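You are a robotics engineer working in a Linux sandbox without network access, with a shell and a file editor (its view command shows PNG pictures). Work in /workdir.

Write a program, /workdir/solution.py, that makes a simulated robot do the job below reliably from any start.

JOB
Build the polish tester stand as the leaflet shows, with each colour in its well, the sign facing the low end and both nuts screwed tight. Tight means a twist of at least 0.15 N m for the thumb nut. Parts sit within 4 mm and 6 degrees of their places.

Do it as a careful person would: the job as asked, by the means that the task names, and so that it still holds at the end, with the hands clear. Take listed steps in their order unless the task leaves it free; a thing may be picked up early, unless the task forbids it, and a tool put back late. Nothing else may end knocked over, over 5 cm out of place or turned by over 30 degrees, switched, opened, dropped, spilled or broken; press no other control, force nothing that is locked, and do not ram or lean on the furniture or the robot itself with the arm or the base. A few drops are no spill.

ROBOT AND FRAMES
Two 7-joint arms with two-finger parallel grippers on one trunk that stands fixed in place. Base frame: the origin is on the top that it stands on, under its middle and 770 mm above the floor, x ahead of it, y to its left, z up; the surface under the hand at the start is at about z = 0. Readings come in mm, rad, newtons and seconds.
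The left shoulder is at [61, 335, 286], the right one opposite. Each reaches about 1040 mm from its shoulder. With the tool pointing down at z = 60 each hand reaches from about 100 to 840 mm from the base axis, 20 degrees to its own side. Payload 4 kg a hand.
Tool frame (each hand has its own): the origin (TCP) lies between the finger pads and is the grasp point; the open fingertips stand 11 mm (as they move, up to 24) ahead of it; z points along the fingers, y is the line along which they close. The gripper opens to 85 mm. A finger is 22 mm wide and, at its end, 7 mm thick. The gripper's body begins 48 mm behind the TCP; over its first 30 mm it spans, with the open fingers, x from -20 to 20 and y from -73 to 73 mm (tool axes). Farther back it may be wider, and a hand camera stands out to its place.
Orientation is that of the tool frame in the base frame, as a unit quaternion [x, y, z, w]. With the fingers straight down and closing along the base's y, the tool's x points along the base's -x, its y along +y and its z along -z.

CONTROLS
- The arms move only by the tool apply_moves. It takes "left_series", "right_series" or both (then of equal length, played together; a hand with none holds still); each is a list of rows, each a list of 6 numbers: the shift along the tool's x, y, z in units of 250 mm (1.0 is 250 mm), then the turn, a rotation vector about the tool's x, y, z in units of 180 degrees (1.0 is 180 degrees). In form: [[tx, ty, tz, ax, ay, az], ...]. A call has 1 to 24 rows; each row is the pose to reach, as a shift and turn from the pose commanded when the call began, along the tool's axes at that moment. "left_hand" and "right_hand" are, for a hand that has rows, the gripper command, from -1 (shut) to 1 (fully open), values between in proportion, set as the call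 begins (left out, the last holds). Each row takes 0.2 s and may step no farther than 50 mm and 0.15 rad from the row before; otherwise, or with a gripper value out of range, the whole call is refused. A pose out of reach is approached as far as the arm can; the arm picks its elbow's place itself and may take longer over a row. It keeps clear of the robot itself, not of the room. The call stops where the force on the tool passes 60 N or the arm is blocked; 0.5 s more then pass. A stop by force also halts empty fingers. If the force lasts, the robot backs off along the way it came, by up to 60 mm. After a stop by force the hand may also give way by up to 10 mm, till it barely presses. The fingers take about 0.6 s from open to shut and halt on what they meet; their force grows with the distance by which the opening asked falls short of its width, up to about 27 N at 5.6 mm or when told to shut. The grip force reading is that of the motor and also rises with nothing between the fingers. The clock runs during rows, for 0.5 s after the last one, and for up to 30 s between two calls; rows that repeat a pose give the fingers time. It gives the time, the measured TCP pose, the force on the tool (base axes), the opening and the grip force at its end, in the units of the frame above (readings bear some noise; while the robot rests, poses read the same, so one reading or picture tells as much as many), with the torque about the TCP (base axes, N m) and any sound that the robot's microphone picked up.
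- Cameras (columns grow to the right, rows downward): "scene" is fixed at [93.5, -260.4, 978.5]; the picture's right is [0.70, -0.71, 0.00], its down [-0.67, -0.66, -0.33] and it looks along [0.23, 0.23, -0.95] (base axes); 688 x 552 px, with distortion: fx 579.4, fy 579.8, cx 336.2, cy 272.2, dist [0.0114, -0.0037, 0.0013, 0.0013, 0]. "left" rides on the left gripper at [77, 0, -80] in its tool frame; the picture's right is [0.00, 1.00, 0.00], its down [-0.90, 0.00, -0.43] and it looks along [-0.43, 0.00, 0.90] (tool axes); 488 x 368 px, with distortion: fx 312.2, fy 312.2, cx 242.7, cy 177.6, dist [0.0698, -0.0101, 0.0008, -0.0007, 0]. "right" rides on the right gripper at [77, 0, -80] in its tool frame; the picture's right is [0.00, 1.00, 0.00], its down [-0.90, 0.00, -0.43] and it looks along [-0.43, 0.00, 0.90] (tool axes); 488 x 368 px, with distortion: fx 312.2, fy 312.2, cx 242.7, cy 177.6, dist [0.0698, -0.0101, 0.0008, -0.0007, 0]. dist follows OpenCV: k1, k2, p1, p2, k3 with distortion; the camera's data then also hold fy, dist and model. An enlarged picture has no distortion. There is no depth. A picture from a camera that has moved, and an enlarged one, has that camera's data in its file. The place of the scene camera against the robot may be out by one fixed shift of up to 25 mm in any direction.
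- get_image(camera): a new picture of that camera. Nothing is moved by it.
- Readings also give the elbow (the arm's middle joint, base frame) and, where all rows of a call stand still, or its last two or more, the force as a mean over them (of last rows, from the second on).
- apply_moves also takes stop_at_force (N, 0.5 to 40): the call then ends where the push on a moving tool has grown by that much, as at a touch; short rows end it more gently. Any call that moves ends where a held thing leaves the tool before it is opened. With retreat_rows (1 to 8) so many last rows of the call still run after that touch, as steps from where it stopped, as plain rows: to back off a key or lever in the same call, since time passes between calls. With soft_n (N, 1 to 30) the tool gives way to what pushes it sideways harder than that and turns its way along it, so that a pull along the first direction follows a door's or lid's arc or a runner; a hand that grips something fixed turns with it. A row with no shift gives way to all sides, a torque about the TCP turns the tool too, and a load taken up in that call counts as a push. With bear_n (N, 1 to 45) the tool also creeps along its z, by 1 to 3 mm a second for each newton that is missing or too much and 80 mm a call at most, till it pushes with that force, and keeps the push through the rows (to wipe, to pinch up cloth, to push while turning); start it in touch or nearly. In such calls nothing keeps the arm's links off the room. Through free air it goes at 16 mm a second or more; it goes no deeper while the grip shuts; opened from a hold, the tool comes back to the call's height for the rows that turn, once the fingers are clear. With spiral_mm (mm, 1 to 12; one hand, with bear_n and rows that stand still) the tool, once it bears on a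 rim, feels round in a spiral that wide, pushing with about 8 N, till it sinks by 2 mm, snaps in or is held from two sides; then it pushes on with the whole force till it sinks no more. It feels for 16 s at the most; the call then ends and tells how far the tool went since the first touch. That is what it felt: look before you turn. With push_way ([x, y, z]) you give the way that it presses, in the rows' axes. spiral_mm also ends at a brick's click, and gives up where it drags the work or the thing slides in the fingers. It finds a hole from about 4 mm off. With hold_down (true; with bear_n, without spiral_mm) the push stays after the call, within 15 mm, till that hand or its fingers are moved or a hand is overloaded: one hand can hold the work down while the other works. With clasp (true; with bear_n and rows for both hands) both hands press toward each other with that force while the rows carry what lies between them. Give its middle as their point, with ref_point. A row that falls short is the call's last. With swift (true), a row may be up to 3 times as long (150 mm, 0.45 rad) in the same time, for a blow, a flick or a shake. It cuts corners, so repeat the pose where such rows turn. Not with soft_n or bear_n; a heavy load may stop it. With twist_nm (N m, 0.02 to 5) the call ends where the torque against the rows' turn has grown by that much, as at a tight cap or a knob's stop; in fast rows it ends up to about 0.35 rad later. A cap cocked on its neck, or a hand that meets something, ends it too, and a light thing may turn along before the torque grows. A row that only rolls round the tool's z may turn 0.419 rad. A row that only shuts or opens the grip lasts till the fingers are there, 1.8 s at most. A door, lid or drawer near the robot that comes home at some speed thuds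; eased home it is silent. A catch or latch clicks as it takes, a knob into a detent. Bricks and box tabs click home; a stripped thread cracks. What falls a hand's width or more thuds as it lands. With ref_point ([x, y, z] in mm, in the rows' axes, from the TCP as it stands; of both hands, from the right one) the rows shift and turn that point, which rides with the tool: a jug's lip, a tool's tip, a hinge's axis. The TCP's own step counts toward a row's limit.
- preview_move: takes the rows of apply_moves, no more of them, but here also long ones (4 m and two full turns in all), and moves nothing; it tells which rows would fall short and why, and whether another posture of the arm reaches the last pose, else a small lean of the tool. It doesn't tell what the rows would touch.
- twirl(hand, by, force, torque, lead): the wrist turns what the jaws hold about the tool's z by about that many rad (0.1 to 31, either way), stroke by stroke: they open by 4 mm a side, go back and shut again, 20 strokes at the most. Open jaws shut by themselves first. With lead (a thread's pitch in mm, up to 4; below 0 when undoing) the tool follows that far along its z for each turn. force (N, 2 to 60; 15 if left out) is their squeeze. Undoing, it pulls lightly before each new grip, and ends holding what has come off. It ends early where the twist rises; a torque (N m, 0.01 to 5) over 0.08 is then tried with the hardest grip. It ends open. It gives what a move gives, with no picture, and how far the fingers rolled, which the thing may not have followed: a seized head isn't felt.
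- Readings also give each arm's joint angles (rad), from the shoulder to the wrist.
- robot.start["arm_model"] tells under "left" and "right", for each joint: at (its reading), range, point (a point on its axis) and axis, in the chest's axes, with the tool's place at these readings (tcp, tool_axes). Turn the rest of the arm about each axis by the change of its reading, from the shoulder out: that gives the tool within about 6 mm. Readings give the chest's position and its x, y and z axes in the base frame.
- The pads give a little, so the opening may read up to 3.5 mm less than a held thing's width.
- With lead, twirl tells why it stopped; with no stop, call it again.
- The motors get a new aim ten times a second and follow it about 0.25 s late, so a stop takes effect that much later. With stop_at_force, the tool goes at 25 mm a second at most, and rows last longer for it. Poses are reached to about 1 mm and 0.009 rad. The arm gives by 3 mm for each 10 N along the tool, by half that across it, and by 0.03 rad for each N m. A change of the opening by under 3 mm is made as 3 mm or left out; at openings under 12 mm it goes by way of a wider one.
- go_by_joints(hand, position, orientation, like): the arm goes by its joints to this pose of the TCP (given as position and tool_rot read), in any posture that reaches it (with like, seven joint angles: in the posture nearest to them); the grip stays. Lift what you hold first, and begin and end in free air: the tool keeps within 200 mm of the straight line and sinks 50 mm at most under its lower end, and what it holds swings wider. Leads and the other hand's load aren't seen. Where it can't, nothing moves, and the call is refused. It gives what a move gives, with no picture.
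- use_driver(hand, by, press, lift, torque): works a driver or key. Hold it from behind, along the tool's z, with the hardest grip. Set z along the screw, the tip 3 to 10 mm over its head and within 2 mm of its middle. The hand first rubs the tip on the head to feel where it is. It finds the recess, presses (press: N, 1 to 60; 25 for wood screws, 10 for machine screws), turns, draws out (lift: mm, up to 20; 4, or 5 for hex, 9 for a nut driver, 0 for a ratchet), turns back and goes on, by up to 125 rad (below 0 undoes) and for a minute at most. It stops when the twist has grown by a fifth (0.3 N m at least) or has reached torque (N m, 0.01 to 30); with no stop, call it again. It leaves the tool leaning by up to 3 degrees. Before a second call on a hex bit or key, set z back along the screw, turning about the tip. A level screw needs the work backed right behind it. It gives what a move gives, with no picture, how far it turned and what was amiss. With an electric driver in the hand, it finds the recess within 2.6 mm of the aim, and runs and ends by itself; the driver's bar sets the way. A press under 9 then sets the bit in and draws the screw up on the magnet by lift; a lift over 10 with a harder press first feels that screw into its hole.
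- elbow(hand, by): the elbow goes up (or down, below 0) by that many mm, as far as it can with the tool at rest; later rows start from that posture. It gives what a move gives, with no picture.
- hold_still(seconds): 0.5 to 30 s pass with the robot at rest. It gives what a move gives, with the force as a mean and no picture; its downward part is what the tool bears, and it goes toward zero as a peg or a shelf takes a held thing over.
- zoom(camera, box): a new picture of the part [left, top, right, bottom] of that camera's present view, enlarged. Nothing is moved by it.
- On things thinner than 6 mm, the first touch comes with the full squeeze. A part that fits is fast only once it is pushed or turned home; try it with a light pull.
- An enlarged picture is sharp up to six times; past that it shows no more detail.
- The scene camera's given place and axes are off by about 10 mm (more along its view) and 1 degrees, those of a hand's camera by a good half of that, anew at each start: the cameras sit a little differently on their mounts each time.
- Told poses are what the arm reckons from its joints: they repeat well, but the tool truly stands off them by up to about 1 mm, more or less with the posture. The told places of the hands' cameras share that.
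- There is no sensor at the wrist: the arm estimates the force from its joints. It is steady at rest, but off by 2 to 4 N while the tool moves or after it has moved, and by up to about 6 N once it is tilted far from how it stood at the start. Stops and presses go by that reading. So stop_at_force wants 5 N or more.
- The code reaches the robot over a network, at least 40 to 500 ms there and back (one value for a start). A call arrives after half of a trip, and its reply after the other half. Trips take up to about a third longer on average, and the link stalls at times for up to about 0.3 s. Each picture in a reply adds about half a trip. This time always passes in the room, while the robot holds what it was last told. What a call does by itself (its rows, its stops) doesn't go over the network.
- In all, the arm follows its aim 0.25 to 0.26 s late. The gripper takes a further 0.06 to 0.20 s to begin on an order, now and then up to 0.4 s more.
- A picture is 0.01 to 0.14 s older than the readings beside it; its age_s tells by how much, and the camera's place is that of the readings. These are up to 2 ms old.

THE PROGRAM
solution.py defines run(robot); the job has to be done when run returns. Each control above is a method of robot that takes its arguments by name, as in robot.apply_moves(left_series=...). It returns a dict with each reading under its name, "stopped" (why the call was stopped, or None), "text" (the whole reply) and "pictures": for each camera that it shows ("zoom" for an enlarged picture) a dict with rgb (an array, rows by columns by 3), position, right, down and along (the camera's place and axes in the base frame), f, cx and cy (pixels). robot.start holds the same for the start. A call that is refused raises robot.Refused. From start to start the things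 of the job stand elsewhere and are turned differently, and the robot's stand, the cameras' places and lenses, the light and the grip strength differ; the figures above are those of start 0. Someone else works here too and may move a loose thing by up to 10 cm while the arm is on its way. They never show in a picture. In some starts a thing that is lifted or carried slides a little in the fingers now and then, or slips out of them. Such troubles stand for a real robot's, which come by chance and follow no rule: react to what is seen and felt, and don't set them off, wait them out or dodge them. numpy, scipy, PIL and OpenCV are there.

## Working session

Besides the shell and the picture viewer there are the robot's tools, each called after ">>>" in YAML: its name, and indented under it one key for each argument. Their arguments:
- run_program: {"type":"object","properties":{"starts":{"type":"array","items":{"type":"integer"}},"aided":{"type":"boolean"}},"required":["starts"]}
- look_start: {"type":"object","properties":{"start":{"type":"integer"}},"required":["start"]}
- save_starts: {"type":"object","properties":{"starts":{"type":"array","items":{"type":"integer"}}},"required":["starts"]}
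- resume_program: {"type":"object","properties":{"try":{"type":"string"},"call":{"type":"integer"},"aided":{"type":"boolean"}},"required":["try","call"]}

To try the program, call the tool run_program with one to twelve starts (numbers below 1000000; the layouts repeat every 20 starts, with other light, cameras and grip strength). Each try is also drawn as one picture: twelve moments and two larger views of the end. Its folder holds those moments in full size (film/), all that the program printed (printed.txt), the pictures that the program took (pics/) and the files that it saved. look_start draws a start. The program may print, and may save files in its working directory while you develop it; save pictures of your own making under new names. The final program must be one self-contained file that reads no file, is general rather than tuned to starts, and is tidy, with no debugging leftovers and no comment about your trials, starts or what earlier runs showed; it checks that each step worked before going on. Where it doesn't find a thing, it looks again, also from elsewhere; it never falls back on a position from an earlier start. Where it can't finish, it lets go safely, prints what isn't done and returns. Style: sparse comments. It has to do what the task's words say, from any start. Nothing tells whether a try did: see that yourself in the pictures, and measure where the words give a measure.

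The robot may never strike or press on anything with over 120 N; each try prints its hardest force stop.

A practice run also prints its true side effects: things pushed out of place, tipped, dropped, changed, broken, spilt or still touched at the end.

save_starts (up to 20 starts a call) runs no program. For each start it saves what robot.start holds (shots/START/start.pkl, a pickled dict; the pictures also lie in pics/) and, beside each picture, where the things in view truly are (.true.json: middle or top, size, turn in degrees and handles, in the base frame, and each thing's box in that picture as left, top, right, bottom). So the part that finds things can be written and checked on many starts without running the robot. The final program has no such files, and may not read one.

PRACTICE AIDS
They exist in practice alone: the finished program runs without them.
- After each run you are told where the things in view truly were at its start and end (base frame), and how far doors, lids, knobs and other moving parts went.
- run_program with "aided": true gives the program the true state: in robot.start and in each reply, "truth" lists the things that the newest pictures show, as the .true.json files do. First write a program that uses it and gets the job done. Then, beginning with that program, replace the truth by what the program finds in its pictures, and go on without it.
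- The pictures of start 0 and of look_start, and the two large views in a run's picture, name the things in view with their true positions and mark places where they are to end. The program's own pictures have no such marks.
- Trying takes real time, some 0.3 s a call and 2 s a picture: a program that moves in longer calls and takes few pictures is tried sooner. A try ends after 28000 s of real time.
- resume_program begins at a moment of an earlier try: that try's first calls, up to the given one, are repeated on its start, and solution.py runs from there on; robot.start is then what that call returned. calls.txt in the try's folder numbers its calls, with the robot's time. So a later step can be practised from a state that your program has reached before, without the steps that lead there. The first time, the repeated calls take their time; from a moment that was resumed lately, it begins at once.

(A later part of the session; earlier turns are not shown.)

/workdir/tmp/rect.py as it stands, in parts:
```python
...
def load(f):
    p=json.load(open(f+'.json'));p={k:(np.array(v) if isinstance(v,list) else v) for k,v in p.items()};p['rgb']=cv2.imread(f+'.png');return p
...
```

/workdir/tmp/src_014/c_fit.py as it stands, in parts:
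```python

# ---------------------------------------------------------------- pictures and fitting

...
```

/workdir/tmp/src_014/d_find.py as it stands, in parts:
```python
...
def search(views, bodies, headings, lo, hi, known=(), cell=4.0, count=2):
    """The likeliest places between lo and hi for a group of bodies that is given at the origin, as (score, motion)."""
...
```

```bash
cd /workdir && nc=3 k=1.0 python3 replay.py runs/014_start53 53 60 63 64 70 71 && python3 - <<'E'
import pickle
def items(f):
    f=open(f,'rb')
    while True:
        try:yield pickle.load(f)
        except EOFError:return
it=items('/workdir/runs/014_start53/rec.pkl');next(it)
for n,name,k,r in it:
    if 52<n<74:print(n,name,r.get('right_position'),r.get('right_finger_gap'),[(t['centre'],t['tilt']) for t in r.get('truth',[]) if 'side' in t['name']])
E
```

```text
side: the right arm stopped: it fell short
53 zoom None None [([315.0, -26.0, 99.0], 0), ([405.0, -285.0, 93.0], 0)]
54 apply_moves [460.2, -285.4, 178.9] 23.9 [([315.0, -26.0, 99.0], 0), ([405.0, -285.0, 93.0], 0)]
55 apply_moves [459.8, -285.3, 148.1] 23.9 [([315.0, -26.0, 99.0], 0), ([405.0, -285.0, 93.0], 0)]
56 apply_moves [459.7, -285.4, 148.6] 10.1 [([315.0, -26.0, 99.0], 0), ([405.0, -286.0, 93.0], 0)]
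57 apply_moves [459.7, -285.0, 179.4] 10.1 [([315.0, -26.0, 99.0], 0), ([412.0, -285.0, 93.0], 0)]
58 apply_moves [360.3, 30.0, 356.5] 10.1 [([315.0, -26.0, 99.0], 0), ([392.0, -6.0, 270.0], 0)]
59 apply_moves [257.4, 120.0, 356.3] 10.1 [([315.0, -26.0, 99.0], 0), ([305.0, 121.0, 269.0], 0)]
60 zoom None None [([315.0, -26.0, 99.0], 0), ([305.0, 121.0, 269.0], 0)]
61 apply_moves [257.5, 119.9, 356.4] 10.1 [([315.0, -26.0, 99.0], 0), ([305.0, 121.0, 269.0], 0)]
62 apply_moves [257.9, 120.8, 199.4] 10.1 [([315.0, -26.0, 99.0], 0), ([305.0, 121.0, 112.0], 1)]
63 zoom None None [([315.0, -26.0, 99.0], 0), ([305.0, 121.0, 112.0], 1)]
64 zoom None None [([315.0, -26.0, 99.0], 0), ([306.0, 121.0, 112.0], 1)]
65 apply_moves [270.1, 124.9, 184.8] 10.4 [([315.0, -26.0, 99.0], 0), ([313.0, 124.0, 105.0], 6)]
66 apply_moves [266.0, 120.4, 185.4] 10.1 [([315.0, -26.0, 99.0], 0), ([308.0, 121.0, 106.0], 7)]
67 apply_moves [265.7, 120.5, 340.1] 10.1 [([315.0, -26.0, 99.0], 0), ([307.0, 122.0, 260.0], 7)]
68 zoom None None [([315.0, -26.0, 99.0], 0), ([307.0, 122.0, 260.0], 7)]
69 apply_moves [264.8, 120.8, 185.5] 10.1 [([315.0, -26.0, 99.0], 0), ([307.0, 121.0, 106.0], 7)]
70 zoom None None [([315.0, -26.0, 99.0], 0), ([307.0, 121.0, 106.0], 7)]
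71 zoom None None [([315.0, -26.0, 99.0], 0), ([307.0, 121.0, 106.0], 7)]
72 apply_moves [264.5, 124.3, 177.2] 10.4 [([315.0, -26.0, 99.0], 0), ([308.0, 124.0, 105.0], 7)]
73 apply_moves [263.2, 120.8, 179.2] 10.1 [([315.0, -26.0, 99.0], 0), ([306.0, 122.0, 107.0], 7)]
```

View /workdir/tmp/a.png

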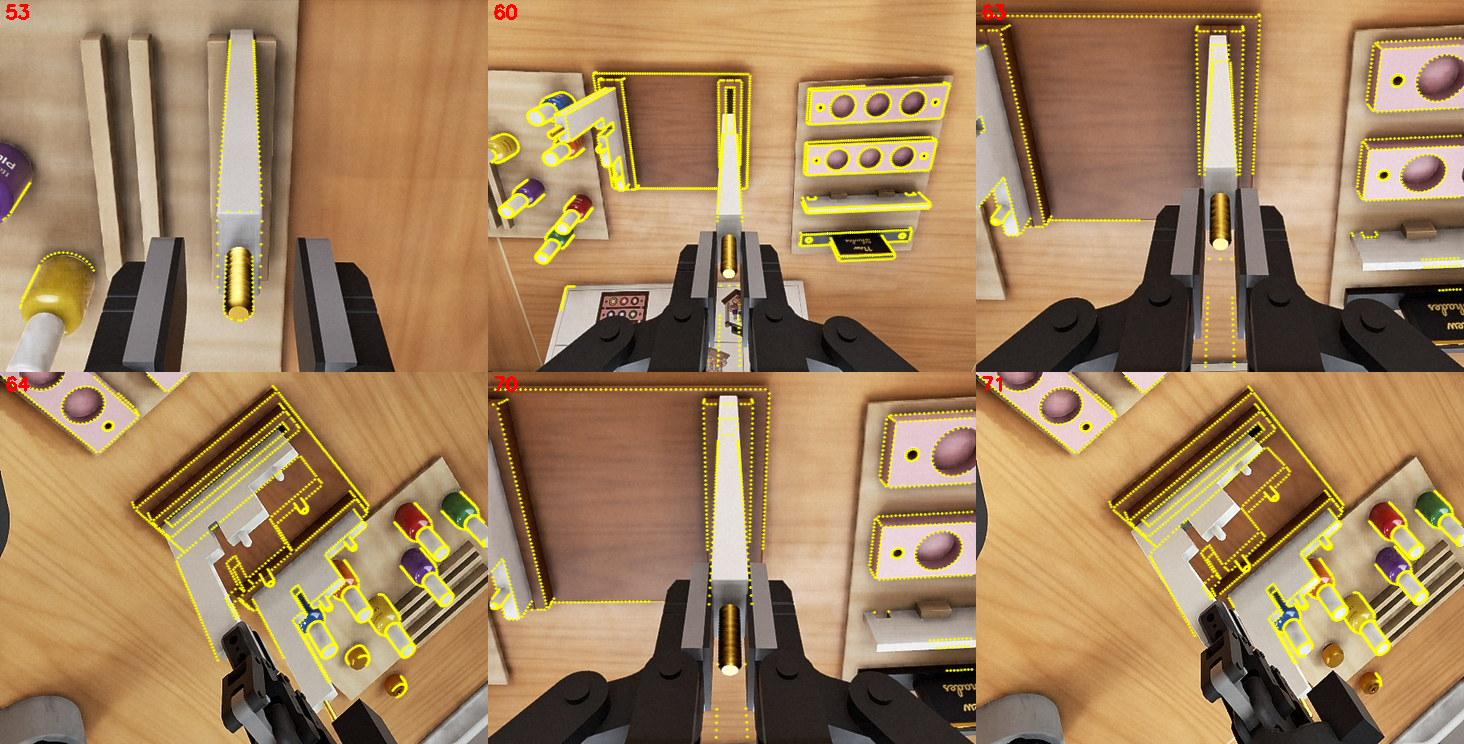

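```bash
cd /workdir && grep -n "" runs/014_start53/log.txt | sed -n 132,160p | cut -c1-200; cat > tmp/rp.py <<'E'
# rp.py DIR a b : pictures between calls with truth of a name
import sys,pickle,cv2,numpy as np
def items(f):
    f=open(f,'rb')
    while True:
        try:yield pickle.load(f)
        except EOFError:return
it=items(sys.argv[1]+'/rec.pkl');next(it);W=[int(a) for a in sys.argv[2:]];ims=[]
for n,name,k,r in it:
    if n in W and name=='zoom':
        im=cv2.imdecode(r['pictures']['zoom']['rgb'],1)[...,::-1].copy();cv2.putText(im,str(n),(5,18),0,.6,(0,0,255),2);ims.append(cv2.resize(im,(488,368)))
while len(ims)%3:ims.append(ims[0]*0)
cv2.imwrite('/workdir/tmp/a.png',np.vstack([np.hstack(ims[k:k+3]) for k in range(0,len(ims),3)]))
E
python3 tmp/rp.py runs/014_start53 $(seq 160 174)
```

```text
132:[159 309s] checkpoint 5
133:[159 309s] ===== red tester
134:[159 309s] plan red tester right w18 (0.0 0.0 69.5 | 0.0 180.0 0.0) tilts [0. 0.] True 0.33
135:[162 319s] plan red tester right w18 (0.0 0.0 69.5 | 0.0 180.0 0.0) tilts [0. 0.] True 0.33
136:[163 324s] go_by_joints 
137:[165 326s] study 0.81 (-0.2 -0.4 0.1 | 0.1 -0.1 -0.0) [424.9 -99.4  43.7] 1.00
138:[167 330s] feel False to go 0.5 F [-2.4 -1.4  0.5]  q3 -0.02
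139:[168 331s] grip 0 -> 18.1
140:[171 337s] stand 0.88 (1.3 0.7 0.5 | 0.2 -0.0 0.2) s[0. 0.] s[0.1 0.1] t[-0.5 -0.5] t[-0.1  0. ]
141:[173 340s] stand 0.93 (-0.4 0.3 -0.0 | 0.1 -0.0 0.0) s[-0.1  0.2] s[-0.1  0.2] t[-0.7 -0.5] t[-0.2  0.1]
142:[174 340s] line_up [ 1.1 -4.8 -0.4] ['0.00', '0.21', '0.09', '0.01']
143:[174 340s] load 0.39 (1.9 -0.3 0.3 | -0.1 -1.5 -0.0)
144:[174 340s]    part vs seat (1.7 0.1 38.9 | -0.3 -1.3 0.0)
145:[176 347s] feel False to go 3.3 F [-1.6 -1.7  6.1] (-0.3 -0.3 0.2 | 0.1 -0.3 0.0) q3 0.20
146:[177 347s] stand 0.89 (-0.3 0.0 -0.1 | 0.0 0.0 -0.1) s[-0.   0.2] s[0. 0.] t[-0.7 -0.7] t[-0.1  0.1]
147:[178 347s] line_up [-9.2 -4.   0.2] ['0.00', '0.12', '0.04', '0.09']
148:[178 347s] load 0.43 (4.9 -0.0 14.2 | -0.0 -16.1 -0.0)
149:[178 347s]    part vs seat (3.7 0.7 14.2 | 0.1 -14.8 0.0)
150:[180 351s] stand 0.74 (-1.1 -2.3 -0.2 | -0.1 0.0 0.9) s[-0.  -0.1] s[-0.  0.] t[-0.3 -0.2] t[-0.1  0.3]
151:[181 351s] line_up [-4.7 -5.3  0.1] ['0.00', '0.09', '0.04', '0.13']
152:[181 351s] load 0.41 (5.8 0.1 10.9 | -0.0 -14.7 -0.0)
153:[181 351s]    part vs seat (1.6 1.1 18.1 | -0.0 1.2 -0.0)
154:[183 356s] feel True to go 20.7 F [ 0.4  0.1 -2.9] (0.5 -0.3 17.7 | -0.2 0.1 0.0) q3 0.03
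155:[185 364s] wiggle False 2 [ 0.5 -1.   0.1] [-3.9  0.   7.6]
156:[187 366s] stand 0.85 (1.0 0.4 0.2 | 0.1 0.0 0.1) s[ 0. -0.] s[0. 0.] t[-0.5 -0.5] t[-0.   0.4]
157:[188 366s] line_up [-4.6 -3.  -0.1] ['0.00', '0.14', '0.05', '0.30']
158:[188 366s] load 0.40 (5.6 0.2 10.6 | 0.1 -14.2 -0.0)
159:[188 366s]    part vs seat (-0.8 2.4 20.2 | 0.2 0.4 -0.0)
160:[190 371s] feel True to go 20.7 F [ 1.2  1.3 -2.3] (-0.5 -0.4 17.7 | 0.1 -0.1 -0.0) q3 0.04
```

View /workdir/tmp/a.png

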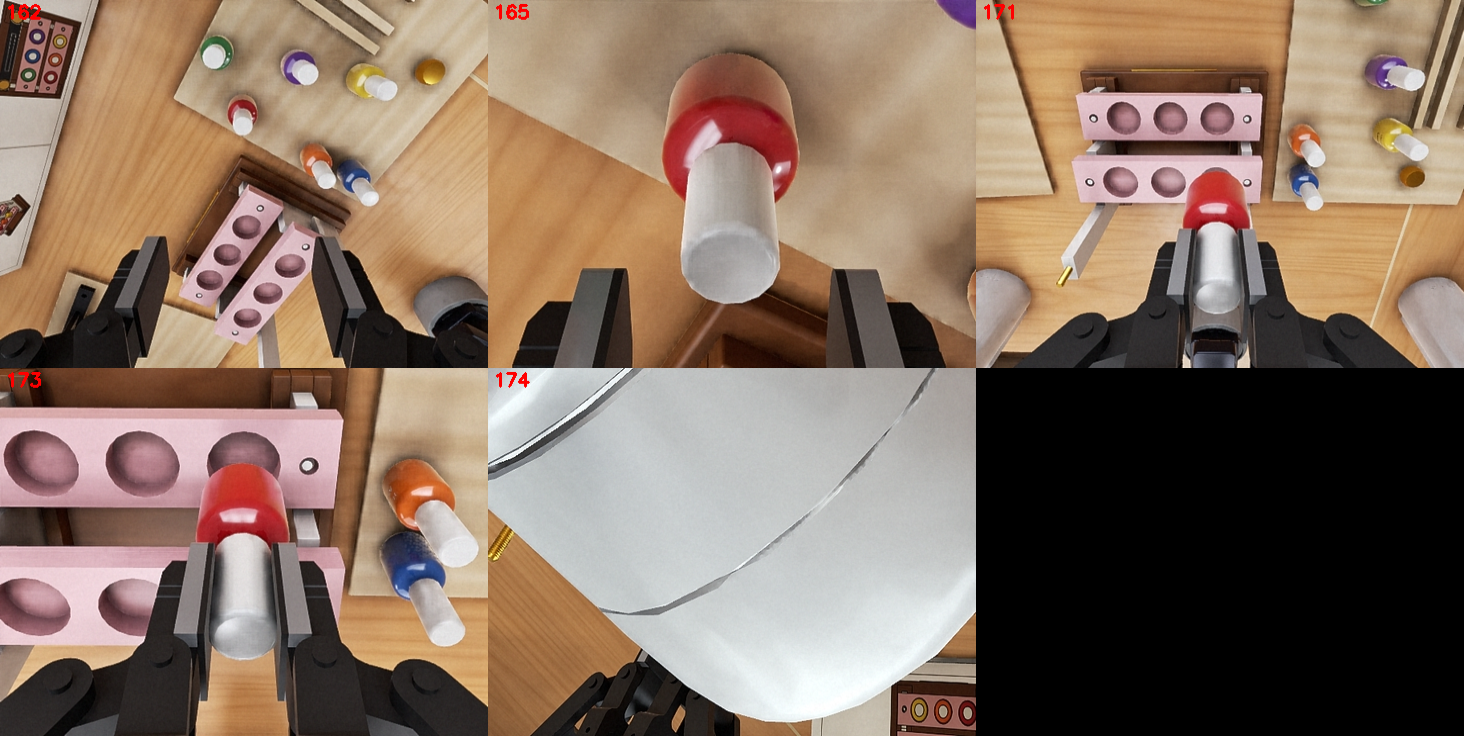

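```bash
cd /workdir && python3 - <<'E'
import pickle,numpy as np
from scipy.spatial.transform import Rotation
np.set_printoptions(precision=2,suppress=True,linewidth=200)
def items(f):
    f=open(f,'rb')
    while True:
        try:yield pickle.load(f)
        except EOFError:return
it=items('/workdir/runs/014_start60/rec.pkl');next(it)
for n,name,k,r in it:
    if 336<n<367 and name!='zoom':
        print(n,name,[x for x in k],'L',r['left_position'],Rotation.from_quat(r['left_tool_rot']).as_matrix()[:,2],Rotation.from_quat(r['left_tool_rot']).as_matrix()[:,0],np.array(r['left_joint angles']),r['left_elbow'],'R',r['right_position'],r['right_elbow'],[t['centre'] for t in r.get('truth',[]) if 'nut' in t['name']][:1])
E
grep -n -B9 -A3 "SETBACK" runs/014_start65/log.txt | cut -c1-200
```

```text
337 apply_moves ['left_series', 'left_hand'] L [211.1, -217.5, 77.4] [-0.02  0.   -1.  ] [ 1.    0.   -0.02] [ 1.13  0.86 -0.3   1.33  0.25  0.99 -1.47] [200.0, 44.0, 559.8] R [499.8, -286.6, 330.7] [142.1, -333.8, 699.0] [[210.0, -218.0, 18.0]]
339 apply_moves ['left_series'] L [211.0, -217.9, 67.6] [-0.02  0.   -1.  ] [ 1.    0.   -0.02] [ 1.13  0.88 -0.29  1.34  0.25  0.96 -1.48] [201.0, 40.2, 556.1] R [499.8, -286.6, 330.7] [142.1, -333.8, 699.0] [[218.0, -286.0, 18.0]]
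340 apply_moves ['left_series', 'stop_at_force'] L [210.2, -217.0, 37.1] [-0.02  0.   -1.  ] [ 1.    0.   -0.02] [ 1.14  0.92 -0.28  1.36  0.26  0.9  -1.48] [204.0, 28.0, 541.0] R [499.8, -286.6, 330.7] [142.1, -333.8, 699.0] [[218.0, -289.0, 18.0]]
341 apply_moves ['left_series', 'left_hand'] L [210.3, -217.6, 37.9] [-0.02  0.01 -1.  ] [ 1.    0.   -0.02] [ 1.14  0.92 -0.28  1.36  0.26  0.91 -1.48] [204.0, 28.0, 541.0] R [499.8, -286.6, 330.7] [142.1, -333.8, 699.0] [[218.0, -289.0, 18.0]]
342 apply_moves ['left_series', 'left_hand'] L [210.3, -217.6, 37.9] [-0.02  0.01 -1.  ] [ 1.    0.   -0.02] [ 1.14  0.92 -0.28  1.36  0.26  0.91 -1.48] [204.0, 28.0, 541.0] R [499.8, -286.6, 330.7] [142.1, -333.8, 699.0] [[218.0, -289.0, 18.0]]
343 apply_moves ['left_series'] L [210.8, -217.1, 62.5] [-0.02  0.01 -1.  ] [ 1.    0.   -0.02] [ 1.14  0.89 -0.29  1.34  0.25  0.96 -1.47] [201.0, 37.0, 553.1] R [499.8, -286.6, 330.7] [142.1, -333.8, 699.0] [[218.0, -289.0, 18.0]]
344 apply_moves ['left_series'] L [199.5, -221.6, 318.8] [ 0.22  0.   -0.98] [0.98 0.   0.22] [ 1.32  0.63 -0.25  0.98  0.37  1.54 -1.54] [126.2, 92.1, 626.1] R [499.7, -286.6, 330.6] [142.1, -333.8, 699.0] [[218.0, -289.0, 18.0]]
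346 apply_moves ['right_series', 'right_hand', 'swift'] L [199.5, -221.7, 318.6] [ 0.22  0.   -0.98] [0.98 0.   0.22] [ 1.32  0.63 -0.25  0.98  0.36  1.54 -1.54] [126.2, 92.1, 626.1] R [216.7, -416.6, 377.8] [-40.0, -276.9, 691.1] [[218.0, -289.0, 18.0]]
347 apply_moves ['left_series', 'swift'] L [324.1, -221.3, 294.3] [-0.22 -0.   -0.98] [ 0.98 -0.   -0.22] [ 0.95  0.94 -0.35  0.47  0.08  1.85 -1.16] [261.0, 58.1, 537.1] R [217.3, -416.3, 378.1] [-40.0, -278.1, 690.9] [[218.0, -289.0, 18.0]]
349 apply_moves ['right_series', 'right_hand', 'swift'] L [324.5, -221.3, 295.2] [-0.22 -0.   -0.98] [ 0.98 -0.   -0.22] [ 0.95  0.94 -0.35  0.47  0.08  1.85 -1.16] [261.0, 58.1, 537.1] R [78.2, -133.4, 280.1] [66.8, -455.1, 687.1] [[218.0, -289.0, 18.0]]
350 apply_moves ['right_series', 'swift'] L [324.5, -221.3, 295.1] [-0.22 -0.   -0.98] [ 0.98 -0.   -0.22] [ 0.95  0.94 -0.35  0.47  0.08  1.85 -1.16] [261.0, 58.1, 537.1] R [80.8, -130.5, 278.4] [70.0, -456.0, 687.1] [[218.0, -289.0, 18.0]]
351 apply_moves ['left_series', 'swift'] L [194.0, -260.5, 313.6] [-0.02  0.01 -1.  ] [-0.31 -0.95 -0.  ] [ 1.17  0.84 -0.59  0.64  0.42  1.75  0.37] [187.9, 45.9, 569.1] R [80.8, -130.5, 278.4] [69.0, -456.0, 687.0] [[218.0, -289.0, 18.0]]
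352 apply_moves ['left_series', 'left_hand', 'swift'] L [231.8, 319.4, 281.1] [ 0.03 -0.21 -0.98] [-0.2   0.96 -0.21] [-0.15 -0.3   0.12  2.21 -0.18  1.27 -1.45] [-65.0, 316.0, 686.9] R [80.8, -130.4, 278.4] [70.1, -456.0, 686.9] [[218.0, -289.0, 18.0]]
353 apply_moves ['right_series', 'right_hand', 'swift'] L [231.7, 319.5, 281.1] [ 0.02 -0.21 -0.98] [-0.2   0.96 -0.21] [-0.15 -0.3   0.12  2.21 -0.18  1.27 -1.45] [-65.1, 316.0, 688.0] R [220.1, -410.0, 374.9] [-70.1, -327.9, 686.0] [[218.0, -289.0, 18.0]]
354 apply_moves ['right_series', 'swift'] L [231.7, 319.4, 281.0] [ 0.02 -0.21 -0.98] [-0.2   0.96 -0.21] [-0.15 -0.3   0.12  2.21 -0.18  1.27 -1.45] [-65.1, 316.0, 688.0] R [217.2, -416.9, 377.6] [-70.9, -323.0, 686.2] [[218.0, -289.0, 18.0]]
355 apply_moves ['left_series', 'swift'] L [199.0, -221.9, 316.2] [ 0.22  0.01 -0.98] [ 0.98 -0.    0.22] [ 1.23  0.67 -0.47  0.97  0.5   1.58 -1.61] [151.0, 90.1, 618.8] R [216.9, -417.2, 377.4] [-70.9, -323.0, 686.2] [[218.0, -289.0, 18.0]]
357 apply_moves ['left_series', 'swift'] L [324.8, -220.4, 293.7] [-0.22 -0.   -0.98] [ 0.98 -0.   -0.22] [ 0.9   0.96 -0.59  0.47  0.27  1.85 -1.22] [277.9, 65.1, 530.0] R [217.2, -417.1, 377.4] [-70.9, -323.0, 686.2] [[218.0, -289.0, 18.0]]
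359 apply_moves ['right_series', 'right_hand', 'swift'] L [324.6, -220.6, 293.4] [-0.22 -0.   -0.98] [ 0.98  0.   -0.22] [ 0.9   0.96 -0.59  0.47  0.27  1.85 -1.22] [277.0, 65.0, 530.0] R [78.3, -133.1, 280.1] [130.9, -437.2, 687.0] [[218.0, -289.0, 18.0]]
360 apply_moves ['right_series', 'swift'] L [324.6, -220.5, 293.4] [-0.22 -0.   -0.98] [ 0.98 -0.   -0.22] [ 0.9   0.96 -0.59  0.47  0.27  1.85 -1.22] [277.0, 65.0, 530.0] R [80.8, -130.7, 278.5] [135.0, -439.0, 685.1] [[218.0, -289.0, 18.0]]
361 apply_moves ['left_series', 'swift'] L [203.3, -258.0, 309.3] [-0.04  0.01 -1.  ] [-0.19 -0.98 -0.01] [ 1.1   0.89 -0.8   0.64  0.56  1.77  0.21] [213.8, 46.0, 556.1] R [80.8, -130.7, 278.5] [135.0, -439.0, 685.1] [[218.0, -289.0, 18.0]]
362 apply_moves ['left_series', 'left_hand', 'swift'] L [172.0, 318.5, 281.8] [ 0.03 -0.2  -0.98] [-0.27  0.94 -0.2 ] [ 0.76 -0.66  0.47  2.3   0.11  1.35 -2.23] [-121.0, 509.0, 620.9] R [80.8, -130.6, 278.5] [135.0, -439.0, 685.1] [[218.0, -289.0, 18.0]]
363 apply_moves ['right_series', 'right_hand', 'swift'] L [172.5, 318.1, 282.0] [ 0.03 -0.2  -0.98] [-0.27  0.94 -0.2 ] [ 0.76 -0.65  0.47  2.29  0.11  1.35 -2.22] [-120.0, 508.9, 622.0] R [391.0, -386.9, 494.9] [-86.2, -451.1, 662.0] [[218.0, -289.0, 18.0]]
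364 apply_moves ['left_series', 'swift'] L [172.5, 318.1, 282.0] [ 0.03 -0.2  -0.98] [-0.27  0.94 -0.2 ] [ 0.76 -0.65  0.47  2.29  0.11  1.35 -2.22] [-120.0, 508.9, 622.0] R [391.1, -386.5, 494.6] [-85.9, -450.1, 662.1] [[218.0, -289.0, 18.0]]
365 apply_moves ['left_series', 'swift'] L [172.5, 318.1, 282.0] [ 0.03 -0.2  -0.98] [-0.27  0.94 -0.2 ] [ 0.76 -0.65  0.47  2.29  0.11  1.35 -2.22] [-120.0, 508.9, 622.0] R [391.0, -386.5, 494.7] [-85.9, -450.1, 662.1] [[218.0, -289.0, 18.0]]
366 apply_moves ['left_series', 'swift'] L [172.5, 318.1, 282.0] [ 0.03 -0.2  -0.98] [-0.27  0.94 -0.2 ] [ 0.76 -0.65  0.47  2.29  0.11  1.35 -2.22] [-120.0, 508.9, 622.0] R [391.0, -386.5, 494.7] [-85.9, -450.1, 662.1] [[218.0, -289.0, 18.0]]
105-[126 218s] refit tray 0.88 (0.8 0.7 0.5 | -0.1 -0.0 0.2) ['0.94', '0.93'] ['0.90', '0.89']
106-[126 218s] checkpoint 4
107-[126 218s] ===== tray
108-[126 218s] plan tray right w44 (22.0 0.0 26.5 | 0.0 180.0 0.0) tilts [2. 0.] True 1.17
109-[129 226s] plan tray right w44 (22.0 0.0 26.5 | 0.0 180.0 0.0) tilts [2. 0.] True 1.19
110-[130 230s] go_by_joints 
111-[131 232s] park left [380.  495.3 444.1] [-0.9 -0.5  0. ]
112-[133 235s] study 0.10 (2.6 0.3 -0.2 | -0.7 -0.3 -0.2) [227.2 340.5  15.7] 1.00
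113-[133 235s] forget tray
114:[133 235s] SETBACK <run_path>.Setback: it doesn't look as expected
115-[142 248s] locate tray (array([287.8, 351.6,  16.3]), '1.00')
116-[142 248s] rediscover tray (array([287.8, 351.6,  16.3]), '(287.7 351.6 8.8 | 0.5 0.3 88.6)') 19 s
117-[142 248s] plan tray right w44 (4.9 0.0 25.9 | -0.0 -165.0 -0.0) tilts [15. 15.] True 1.39
--
168-[195 353s] plan orange tester right w18 (8.2 0.0 66.2 | 166.3 0.0 -68.9) tilts [ 1. 45.] True 2.17
169-[197 356s] study 0.84 (-0.0 0.5 -0.1 | 0.1 -0.1 -0.2) [527.1 -90.9  33.4] 0.69
170-[199 360s] feel False to go 1.7 F [-2.4  1.1  5.3]  q3 0.33
171-[200 361s] grip 0 -> 18.0
172-[204 371s] stand 0.75 (-2.4 2.0 -1.3 | 0.0 -0.1 1.2) s[ 0.  -0.3] s[ 0. -0.] t[-0.  0.] t[0. 0.]
173-[206 374s] stand 0.86 (2.5 -1.1 1.7 | 0.0 0.0 -1.1) s[-0.1 -0.7] s[-0. -0.] t[0.2 0. ] t[-0. -0.]
174-[207 374s] line_up [ 1.2 -2.6 -2.6] ['0.00', '0.81', '0.13', '0.72']
175-[207 374s] load 0.52 (3.1 0.2 -0.3 | 0.0 -6.6 -0.0)
176-[207 374s]    part vs seat (2.0 2.8 36.4 | 0.1 -6.5 0.0)
177:[208 377s] SETBACK <run_path>.Setback: it doesn't go in from this grip
178-[213 387s] load 0.54 (-0.7 -0.3 -1.2 | -0.0 -4.9 0.0)
179-[215 391s] feel False to go 0.3 F [0.4 0.4 0.7]  q3 0.47
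180-[216 392s] grip 32 -> 32.4
```

```bash
cd /workdir && awk '/===== nut/{c++} c==1' runs/014_start65/log.txt | sed 's/stopped in row/row/; s/(.* hand): the torque grew by the amount asked; the commanded pose is now the measured one//' | grep -v "^\[.*\] grip 0 -> 25" | cut -c1-170 | sed -n 1,75p
```

```text
[394 738s] ===== nut
[394 738s] plan nut left w25 (0.0 0.0 30.0 | 180.0 -0.0 0.0) tilts [0. 0.] True 0.46
[397 752s] park right [129.4 -93.1 276.9] ()
[399 756s] plan nut left w25 (0.0 0.0 30.0 | 180.0 -0.0 0.0) tilts [1. 0.] True 0.46
[401 760s] study 0.82 (-0.8 -1.0 -0.8 | 0.2 0.9 0.1) [ 343.7 -180.8   17.3] 1.00
[403 765s] feel False to go 0.2 F [-0.9 -0.2  0.3]  q3 0.58
[407 772s] stand 0.83 (-0.2 -0.3 -1.4 | -0.2 0.1 0.2) s[ 0.  -0.3] s[-0.  0.] t[ 0.3 -0.4] t[0.1 0.3]
[407 772s] stand 0.83 (-0.2 0.2 -0.3 | 0.1 0.2 0.0) s[-0.  -0.3] s[ 0. -0.] t[ 0.3 -0.4] t[0.1 0.3]
[409 778s] stand 0.77 (1.0 -1.0 0.6 | -0.3 -0.2 0.1) s[-0.2 -0.2] s[-0.2 -0.1] t[0.5 0.2] t[0.1 0.1]
[411 782s] stand 0.86 (-1.4 1.0 -0.9 | 0.2 0.2 0.5) s[ 0.1 -0.4] s[0. 0.] t[ 0.1 -0.1] t[-0.1  0.1]
[412 782s] line_up [ 0.6 -3.1 -1.2] ['0.00', '0.85', '0.00', '0.00']
[412 782s] load 0.85 (-1.2 0.9 -1.2 | 0.1 -0.0 -0.0)
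[412 782s]    part vs seat (-1.3 2.8 36.2 | -0.1 -0.0 -0.0)
[414 786s] feel True to go 12.3 F [-1.3 -0.6  0.9] (0.7 0.9 9.2 | -0.0 -0.2 -0.0) q3 0.41
[416 794s] wiggle False 2 [ 0.2 -0.3 -0. ] [-0.6 -1.2  5. ]
[417 794s] stand 0.83 (0.3 0.2 0.2 | -0.0 0.0 -0.2) s[ 0. -0.] s[0. 0.] t[ 0.2 -0.1] t[-0.  -0.1]
[418 794s] line_up [ 0.4 -2.5 -0.5] ['0.00', '0.82', '0.00', '0.00']
[418 794s] load 0.84 (-1.3 0.9 -1.3 | 0.0 0.0 -0.0)
[418 794s]    part vs seat (0.8 -0.6 9.2 | -0.1 -0.1 0.0)
[420 797s] stand 0.85 (-0.1 0.1 0.1 | 0.0 -0.0 0.2) s[-0. -0.] s[-0.  0.] t[ 0.3 -0.2] t[ 0.  -0.1]
[421 797s] line_up [ 0.3 -2.6 -1.1] ['0.00', '0.85', '0.00', '0.00']
[421 797s] load 0.83 (-1.3 0.9 -1.3 | 0.0 0.0 -0.0)
[421 797s]    part vs seat (1.1 -0.3 20.3 | -0.1 -0.0 -0.0)
[423 802s] feel True to go 6.8 F [0.4 0.9 1.1] (0.1 -0.5 3.8 | 0.2 0.3 -0.0) q3 0.40
[424 802s] stand 0.80 (-0.3 -0.1 -0.3 | 0.0 0.0 -0.1) s[ 0.1 -0. ] s[-0. -0.] t[ 0.1 -0. ] t[-0.  -0.2]
[425 802s] line_up [ 0.8 -2.8 -1. ] ['0.00', '0.84', '0.00', '0.00']
[425 802s] load 0.83 (-1.1 0.9 -1.1 | 0.0 0.3 -0.0)
[425 802s]    part vs seat (-0.0 -0.7 4.7 | 0.2 0.6 0.0)
[426 804s] grip 40 -> 39.1
[429 809s] stand 0.84 (-0.3 -1.5 -0.9 | 0.0 -0.1 -0.1) s[ 0.3 -0.4] s[ 0. -0.] t[ 0.3 -0.1] t[-0.3 -0.1]
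[430 809s] line_up [ 1.4 -4.4 -0.8] ['0.00', '0.86', '0.00', '0.00']
[430 809s] refit nut 0.78 (-0.3 0.3 6.5 | 0.2 0.6 -0.0) ['0.88', '0.00'] ['0.44', None]
[432 813s] feel False to go 0.3 F [ 0.1 -1.  -0.1]  q3 0.39
[434 816s] stroke None torque 0.24 -> 0.21 rolled 1.92 [0.9 0.8 2.8] gap 25.7
[437 823s] stroke None torque 0.15 -> 0.19 rolled 1.92 [ 0.2 -1.2  2.3] gap 25.7
[440 830s] stroke None torque 0.21 -> 0.04 rolled 1.92 [ 0.7 -1.   0.7] gap 25.7
[443 836s] stroke None torque 0.29 -> 0.21 rolled 1.91 [ 0.  -0.6  1.9] gap 25.2
[446 844s] stroke None torque 0.16 -> 0.32 rolled 1.92 [ 0.  -0.1  1.2] gap 25.7
[449 851s] stroke None torque 0.11 -> 0.30 rolled 1.93 [ 0.5 -0.7  2.5] gap 25.7
[452 858s] stroke None torque 0.12 -> 0.22 rolled 1.92 [ 0.2 -1.5  1.2] gap 25.2
[455 864s] stand 0.84 (-0.1 -0.1 -0.2 | 0.0 0.2 -0.1) s[ 0.4 -0.4] s[0. 0.] t[ 0.3 -0. ] t[-0.2 -0.1]
[456 864s] line_up [ 1.6 -4.3 -0.3] ['0.00', '0.82', '0.00', '0.00']
[456 864s] refit nut 0.76 (-0.7 -0.1 3.9 | 0.1 0.5 -0.0) ['0.86', '0.00'] ['0.45', None]
[458 868s] feel False to go 0.4 F [ 2.5  0.2 -0.6]  q3 0.38
[460 872s] stroke None torque 0.21 -> 0.19 rolled 1.92 [ 0.3 -1.   1. ] gap 25.9
[463 878s] stroke None torque 0.07 -> 0.07 rolled 1.92 [1.9 0.3 1.8] gap 25.7
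[466 886s] stroke None torque 0.06 -> 0.11 rolled 1.92 [ 0.6 -2.5  0.9] gap 25.9
[469 893s] stroke None torque 0.13 -> 0.22 rolled 1.92 [ 1.3 -1.2  1.4] gap 25.7
[472 900s] stroke None torque 0.30 -> 0.03 rolled 1.92 [ 0.3 -2.1  1.6] gap 25.7
[475 908s] stroke row 5  torque -0.01 -> 0.29 rolled 1.73 [1.7 0.5 0.9] gap 25.2
[477 917s] None [[342.5, 185.5, 201.5], 38.9, [-0.4, 0.5, 1.1], [0.04, 0.0, 0.1]] 0.813 [[343.0, 185.0, 184.0], [293.0, -304.0, 18.0]]
[477 917s] twirl fingers rolled: 0.803 / strokes: 1
[480 923s] stroke row 3  torque -0.03 -> 0.10 rolled 0.75 [ 0.2 -1.7  1.5] gap 25.7
[482 931s] None [[342.6, 185.3, 201.8], 38.9, [0.5, -0.3, 1.4], [0.12, -0.09, 0.13]] 0.888 [[343.0, 185.0, 183.0], [293.0, -304.0, 18.0]]
[482 931s] twirl fingers rolled: 0.803 / strokes: 1
[485 936s] stand 0.84 (0.3 -0.1 -0.1 | 0.1 -0.1 0.1) s[ 0.1 -0.2] s[0. 0.] t[ 0.2 -0. ] t[-0. -0.]
[486 936s] line_up [ 1.5 -4.7 -0.8] ['0.00', '0.83', '0.00', '0.00']
[486 936s] refit nut 0.75 (-0.4 0.2 2.0 | -0.1 0.8 -0.0) ['0.84', '0.00'] ['0.46', None]
[488 940s] feel False to go 0.5 F [-0.3 -1.1 -0.6]  q3 0.93
[490 944s] stroke None torque 0.48 -> 0.27 rolled 1.92 [ 2.1 -1.5  1.3] gap 25.7
[493 950s] stroke None torque 0.28 -> 0.20 rolled 1.92 [ 0.5 -1.3  2.1] gap 25.9
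[496 958s] stroke None torque 0.15 -> 0.10 rolled 1.92 [ 0.4 -0.7  2.2] gap 25.2
[499 964s] stroke None torque 0.15 -> 0.09 rolled 1.92 [ 1.2 -2.   0.3] gap 25.7
[502 971s] stroke None torque 0.28 -> 0.07 rolled 1.92 [ 0.1 -0.8  0.3] gap 25.7
[505 978s] stroke row 5  torque 0.15 -> -0.25 rolled 1.50 [0.6 0.2 2.6] gap 25.2
[507 995s] None [[342.1, 185.5, 201.2], 39.1, [1.1, 0.1, 2.2], [-0.08, 0.16, -0.01]] 0.459 [[344.0, 185.0, 182.0], [293.0, -304.0, 18.0]]
[507 995s] twirl fingers rolled: 0.803 / strokes: 2
[510 1000s] stroke row 2  torque 0.15 -> -0.36 rolled 0.13 [-1.5 -1.4  1.3] gap 25.2
[512 1014s] the twist at the wrist rose to the torque asked for [[342.1, 184.9, 201.8], 38.4, [0.9, 0.0, 1.5], [0.13, 0.15, 0.08]] 0.215 [[343.0, 185.0, 182.0], [293.0, -
[512 1014s] twirl fingers rolled: 0.017 / strokes: 2 / stopped: the twist at the wrist rose to the torque asked for
[514 1015s] stand 0.78 (0.2 -0.2 1.2 | -0.1 0.0 -0.2) s[ 0.1 -0.1] s[ 0. -0.] t[0.2 0. ] t[0. 0.]
[515 1015s] line_up [ 1.4 -3.1 -0.8] ['0.00', '0.56', '0.00', '0.00']
[515 1015s] refit nut 0.73 (-0.8 0.0 -0.5 | 0.0 0.2 0.0) ['0.82', '0.00'] ['0.59', None]
[515 1015s] checkpoint 13
```

```bash
cd /workdir && ls runs | tr '\n' ' '; grep -l -i "slipped" runs/*/printed.txt runs/*/log.txt 2>/dev/null; for d in runs/0{08,09,10,11,12,14}*; do [ -f $d/log.txt ] && echo $d $(grep " load " $d/log.txt | python3 -c "
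import sys,re
for l in sys.stdin:
    m=re.search(r'\[(\d+).*load (\S+) \((\S+) (\S+) (\S+) \| (\S+) (\S+) (\S+)\)',l)
    if m:
        v=list(map(float,m.groups()))
        if max(map(abs,v[2:5]))>4 or max(map(abs,v[5:]))>3:print('%d:%.2f(%.0f,%.0f,%.0f|%.0f,%.0f)'%tuple(v[:7]),end=' ')
" | cut -c1-330); done
```

```text
002_start1 003_start6 004_start1 005_start7 006_start0 006_start16 006_start5 006_start6 007_start21 007_start23 007_start24 007_start28 007_start29 007_start30 007_start32 007_start33 007_start35 007_start37 007_start38 007_start39 008_start0 008_start10 008_start7 008_start8 009_start0 009_start10 009_start7 009_start8 010_start8 011_start0 011_start12 011_start2 011_start8 012_start41 012_start42 012_start45 012_start46 013_start41 013_start43 013_start44 013_start45 014_start53 014_start59 014_start60 014_start65 runs/008_start7/printed.txt
runs/009_start0/printed.txt
runs/011_start8/printed.txt
runs/008_start7/log.txt
runs/009_start0/log.txt
runs/011_start8/log.txt
runs/008_start0 76:0.57(-1,37,-2|13,1) 96:0.47(3,-0,10|-0,-5)
runs/008_start10 46:0.95(2,3,6|1,-0) 48:0.99(2,1,7|0,-0) 53:0.99(2,-10,17|-5,-0) 58:0.99(2,-23,18|-12,-0) 78:0.94(2,5,-6|2,-0) 114:0.49(-5,-1,10|0,-0)
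runs/008_start7 42:0.92(1,14,-13|7,0) 44:0.86(1,16,-13|7,0) 49:0.91(1,18,-14|8,0) 54:0.89(1,16,-13|7,0) 59:0.89(1,14,-13|6,0) 64:0.83(2,17,-14|7,-0) 69:0.86(1,14,-13|6,0) 76:0.69(1,14,-13|6,0) 115:0.49(-2,8,-12|4,0) 119:0.68(-1,-3,5|-1,0) 124:0.70(-2,-3,5|-1,0) 129:0.70(-2,-4,6|-2,0) 134:0.69(-2,-4,6|-2,0) 139:0.69(-2,-4,6|-2,0) 144:0.70(-2,-5,
runs/008_start8 58:0.98(1,-5,0|-2,0) 63:0.98(1,-5,1|-2,-0) 68:0.99(1,-6,1|-3,-0) 73:0.99(1,-7,2|-3,-0)
runs/009_start0 46:0.56(2,-5,-1|-1,-1) 167:0.82(2,1,-5|-0,-0) 170:0.81(1,1,-4|-0,-0) 174:0.84(2,1,-4|0,-0)
runs/009_start10
runs/009_start7 81:0.80(1,-6,4|-3,0) 84:0.80(1,-9,6|-5,0) 88:0.63(1,-6,6|-5,0) 92:0.79(1,-11,6|-5,0) 193:0.65(4,1,-2|0,-2)
runs/009_start8 100:0.71(-2,1,4|-1,-1) 104:0.72(-1,1,4|-0,0)
runs/010_start8
runs/011_start0 39:0.73(1,12,-6|7,0) 42:0.77(1,12,-7|6,0) 46:0.78(1,11,-7|6,0)
runs/011_start12 108:0.81(-0,1,2|0,-3)
runs/011_start2
runs/011_start8 39:0.80(1,5,-3|3,0) 42:0.83(2,5,-3|3,0) 47:0.83(2,4,-3|2,0) 52:0.84(1,4,-3|2,0) 57:0.82(1,4,-3|2,0)
runs/012_start41 42:0.81(1,4,-3|2,0) 45:0.84(2,4,-3|2,0) 50:0.82(2,4,-3|2,0) 53:0.83(2,4,-3|2,0) 166:0.69(2,1,2|-0,-4) 177:0.75(2,1,2|-0,-5) 180:0.70(2,1,2|-0,-6) 189:0.71(2,1,2|-0,-8) 192:0.69(2,1,3|-0,-8) 205:0.76(2,1,2|-0,-9) 208:0.71(2,1,2|-0,-11) 218:0.84(2,1,4|-0,-11) 221:0.70(-14,1,0|-0,-4) 232:0.70(-15,1,2|-0,-4) 235:0.71(-20,1,0|-0,2) 2
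runs/012_start42 186:0.66(-4,-1,-5|-2,1) 240:0.82(1,-0,-6|0,0) 243:0.85(0,-0,-6|0,0) 247:0.79(1,-0,-5|0,0) 250:0.84(1,-0,-6|0,0) 254:0.79(1,-0,-5|0,0) 257:0.84(1,-0,-6|0,0) 261:0.81(0,-0,-5|0,0) 279:0.79(-0,-0,-7|-0,-0) 282:0.81(-0,-0,-8|-0,-0) 289:0.82(-0,-0,-7|-0,-0) 292:0.80(-0,-0,-7|-0,-0) 298:0.85(-0,-0,-7|-0,-0) 301:0.81(-0,-0,-8|-0,-0) 30
runs/012_start45
runs/012_start46 50:0.72(1,8,-6|4,-0) 53:0.74(1,8,-6|4,-0) 58:0.71(1,7,-5|4,-0) 61:0.74(1,8,-6|4,-0) 66:0.72(1,7,-5|4,-0) 69:0.74(1,7,-5|4,-0) 74:0.73(1,7,-6|4,0) 77:0.75(1,7,-6|4,-0) 82:0.72(1,7,-5|4,0) 85:0.74(1,7,-6|4,-0) 90:0.72(1,7,-5|4,-0) 373:0.59(3,-0,-1|-0,-4) 393:0.69(2,-1,-19|-0,-2) 396:0.72(2,-1,-19|0,-2) 400:0.74(1,-1,-20|0,-1) 506:
runs/014_start53 64:0.38(-1,7,16|-0,1) 71:0.41(-2,14,19|4,1) 78:0.48(-2,31,-6|11,0) 81:0.73(-1,33,-16|11,0) 86:0.77(-0,33,-16|11,0) 178:0.43(5,-0,14|-0,-16) 181:0.41(6,0,11|-0,-15) 188:0.40(6,0,11|0,-14) 195:0.38(6,0,10|0,-14) 202:0.39(6,0,10|0,-14) 236:0.45(3,0,13|0,-14) 239:0.40(4,0,12|0,-14) 246:0.36(4,0,13|0,-15) 253:0.36(4,0,13|0,-15) 260:0
runs/014_start59 45:0.58(-0,7,-5|4,0) 48:0.36(1,4,-12|3,0) 54:0.59(-0,6,-5|4,0) 59:0.64(0,6,-4|3,0) 264:0.58(1,0,2|0,-3) 310:0.58(9,0,2|0,-8) 313:0.72(9,0,1|0,-8) 317:0.77(9,1,1|0,-8)
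runs/014_start60 273:0.54(5,0,-0|0,-6) 277:0.62(4,0,-1|0,-6) 301:0.65(2,0,-4|0,-2)
runs/014_start65 41:0.71(-2,7,-19|0,1) 44:0.73(-1,7,-20|0,1) 50:0.74(-0,12,-27|2,0) 55:0.78(1,13,-26|2,-0) 158:0.74(-0,-0,-10|0,-2) 161:0.81(-0,-0,-10|0,-2) 165:0.80(-0,-0,-10|0,-2) 207:0.52(3,0,-0|0,-7) 213:0.54(-1,-0,-1|-0,-5) 232:0.51(6,-0,0|-0,-10) 235:0.67(7,-1,0|-1,-10) 239:0.64(1,-1,-1|-1,-9) 261:0.60(-2,0,-1|-0,5) 279:0.39(18,-0,7|0,-8)
```

```bash
cd /workdir && for d in 008_start7 009_start0 011_start8; do echo == $d; grep -B4 -A6 -m1 "slipped" runs/$d/log.txt | cut -c1-200; done; sed -n 8,40p runs/014_start65/log.txt | cut -c1-160
```

```text
== 008_start7
[90 137s] feel False to go 1.2 F [-1.1 -1.7  0.1]  q3 -0.85
[91 138s] grip 0 -> 9.9
[92 140s] apply_moves right joints allow a turn about the tool's z of: [2.793, -4.712] / stopped in row 3 (right hand): the held thing left the tool; the commanded pose is now the measured one
[92 140s] forget side
[92 140s] SETBACK <run_path>.Setback: it slipped out of the fingers
[93 140s] apply_moves right joints allow a turn about the tool's z of: [2.793, -4.712] / stopped in row 1 (right hand): the held thing left the tool; the commanded pose is now the measured one
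[95 144s] elbow right hand out of reach, approached as far as the arm can: row 1
[99 151s] elbow right hand out of reach, approached as far as the arm can: row 1
[101 154s] locate side (array([ 357.1, -158.2,   92.6]), '1.00')
[101 154s] plan right w10 (0.0 55.0 140.8 | 127.3 -127.3 0.0) tilts [1. 0.] True 0.27
[103 156s] plan right w10 (0.0 55.0 140.8 | 127.3 -127.3 0.0) tilts [0. 0.] True 0.27
== 009_start0
[71 122s] grip 0 -> 10.0
[73 125s] apply_moves stopped in row 4 (right hand): the held thing left the tool; the commanded pose is now the measured one
[73 125s] forget side
[74 126s] grip 85 -> 85.2
[74 126s] SETBACK <run_path>.Setback: it slipped out of the fingers
[78 133s] locate side (array([ 387.8, -334.9,   92.3]), '1.00')
[78 133s] plan right w10 (0.0 55.0 140.8 | 127.3 127.3 0.0) tilts [0. 0.] True 0.82
[80 136s] plan right w10 (0.0 55.0 140.8 | 127.3 127.3 0.0) tilts [0. 0.] True 0.82
[82 139s] study 0.84 (0.6 -0.2 -0.6 | 0.1 -0.2 -0.2) [ 387.1 -335.4   92. ] 1.00
[84 143s] feel False to go 0.8 F [ 0.7 -1.   1.7]  q3 0.24
[85 144s] grip 0 -> 10.0
== 011_start8
[97 160s] grip 0 -> 9.9
[99 166s] apply_moves heard: thud / stopped in row 17 (right hand): the held thing left the tool; the commanded pose is now the measured one
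[99 166s] forget side
[100 167s] grip 85 -> 85.1
[100 167s] SETBACK <run_path>.Setback: it slipped out of the fingers
[104 175s] locate side None
[104 175s] locate side None
[108 184s] locate side (array([367.8, -49.6,  84.5]), '1.00')
[108 184s] plan right w10 (0.0 55.0 140.8 | 127.3 -127.3 0.0) tilts [0. 0.] True 0.23
[110 187s] plan right w10 (0.0 55.0 140.8 | 127.3 -127.3 0.0) tilts [2. 0.] True 0.24
[112 190s] study 0.12 (-1.4 -0.5 0.4 | 0.1 0.2 -1.0) [364.  -48.6  85. ] 1.00
[26 47s] ===== side
[26 47s] plan side right w10 (0.0 55.0 140.8 | 127.3 127.3 0.0) tilts [0. 0.] True 0.95
[28 62s] plan side right w10 (0.0 55.0 140.8 | 127.3 127.3 0.0) tilts [0. 0.] True 0.94
[29 64s] park left [195.7 328.7 273.3] [ 0.5 -0.9 -0. ]
[31 67s] study 0.69 (-0.3 0.5 1.3 | 0.1 0.3 0.3) [ 405.8 -229.    92.8] 1.00
[33 71s] feel False to go 0.2 F [0.2 1.4 1.6]  q3 -0.83
[34 72s] grip 0 -> 10.1
[37 78s] stand 0.82 (-0.7 0.1 -0.1 | 0.0 0.0 -0.0)
[38 82s] park left [380.8 504.  451.9] [ 0.5 -0.9 -0. ]
[40 84s] stand 0.77 (0.1 -0.2 0.7 | -0.0 0.0 0.0)
[41 84s] line_up [ 0.4 -0.9 -1.3] ['0.80']
[41 84s] load 0.71 (-1.5 7.4 -19.1 | 0.1 0.7 0.1)
[41 84s]    part vs seat (-1.6 7.9 20.1 | -0.2 0.7 0.2)
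[43 87s] stand 0.80 (0.6 -0.1 -0.5 | 0.1 -0.1 0.1)
[44 87s] line_up [ 0.5 -0.8 -1. ] ['0.87']
[44 87s] load 0.73 (-1.3 7.2 -19.6 | 0.1 0.6 0.1)
[44 87s]    part vs seat (-0.5 0.3 23.3 | -0.2 -0.0 0.1)
[46 93s] lead-in stopped in row 18 (right hand): the force on the tool changed by as much as was asked; the commanded pose now lies on the row's line, as far al
[47 95s] feel True to go 21.6 F [0.1 0.5 0.8] (-0.8 0.4 16.6 | 1.8 -0.1 0.2) q3 -0.72
[49 96s] stand 0.77 (-0.6 0.1 -0.3 | 0.0 0.0 0.0)
[50 96s] line_up [ 0.1 -1.2 -0.8] ['0.83']
[50 96s] load 0.74 (-0.1 12.5 -26.8 | 2.1 0.1 0.1)
[50 96s]    part vs seat (0.3 5.4 15.6 | 2.0 -0.2 -0.3)
[52 102s] lead-in None [ 0.6 -0.2 -0.9]
[53 104s] feel False to go 3.1 F [-0.5 -1.9  6.5] (-0.3 -0.6 0.4 | -0.5 0.2 0.0) q3 -0.67
[54 104s] stand 0.81 (-0.1 -0.1 0.5 | -0.1 0.1 -0.1)
[55 104s] line_up [ 0.2 -1.  -1.4] ['0.82']
[55 104s] load 0.78 (0.9 13.2 -26.5 | 2.3 -0.3 0.0)
[55 104s]    part vs seat (0.1 0.4 0.2 | -0.2 -0.4 0.2)
[56 106s] grip 24 -> 24.0
[58 108s] stand 0.74 (0.3 -0.1 -0.8 | 0.2 -0.2 0.1)
[59 108s] line_up [-0.1 -1.2 -1. ] ['0.87']
[59 108s] refit side 0.71 (-0.1 0.5 0.3 | -0.2 0.2 0.1) ['0.68', '0.84'] ['0.88', '0.47']
```

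```bash
cd /workdir && grep -n "park" runs/014_start53/log.txt | head -5; python3 - <<'E'
import pickle,numpy as np
from scipy.spatial.transform import Rotation
np.set_printoptions(precision=2,suppress=True,linewidth=200)
def items(f):
    f=open(f,'rb')
    while True:
        try:yield pickle.load(f)
        except EOFError:return
it=items('/workdir/runs/014_start53/rec.pkl');next(it)
for n,name,k,r in it:
    if n==172:
        for h in('left','right'):print(h,r[h+'_position'],Rotation.from_quat(r[h+'_tool_rot']).as_matrix()[:,2],r[h+'_elbow'])
    if n==174:p=r['pictures']['zoom'];print(k,p['position'],p['along'],p['f']);break
E
```

```text
2:[16 33s] park left [312.1 330.4 274.9] ()
36:[61 132s] park left [361.4 474.1 454.2] [-0.  1.  0.]
71:[95 193s] park left [111.6 197.  304.3] [ 1.  0. -0.]
114:[140 278s] park left [  8.5 402.  353.9] [ 1.  0. -0.]
265:[324 638s] park right [ 89.6 -87.  269.7] None
left [8.4, 402.3, 354.0] [-0.05 -0.47 -0.88] [74.0, 245.0, 698.0]
right [357.9, 2.8, 159.8] [ 0.    0.01 -1.  ] [218.1, -210.0, 656.9]
{'camera': 'left', 'box': [180, 262, 296, 349]} [-52.7 477.3 407.7] [ 0.32 -0.63 -0.7 ] 1323.5
```

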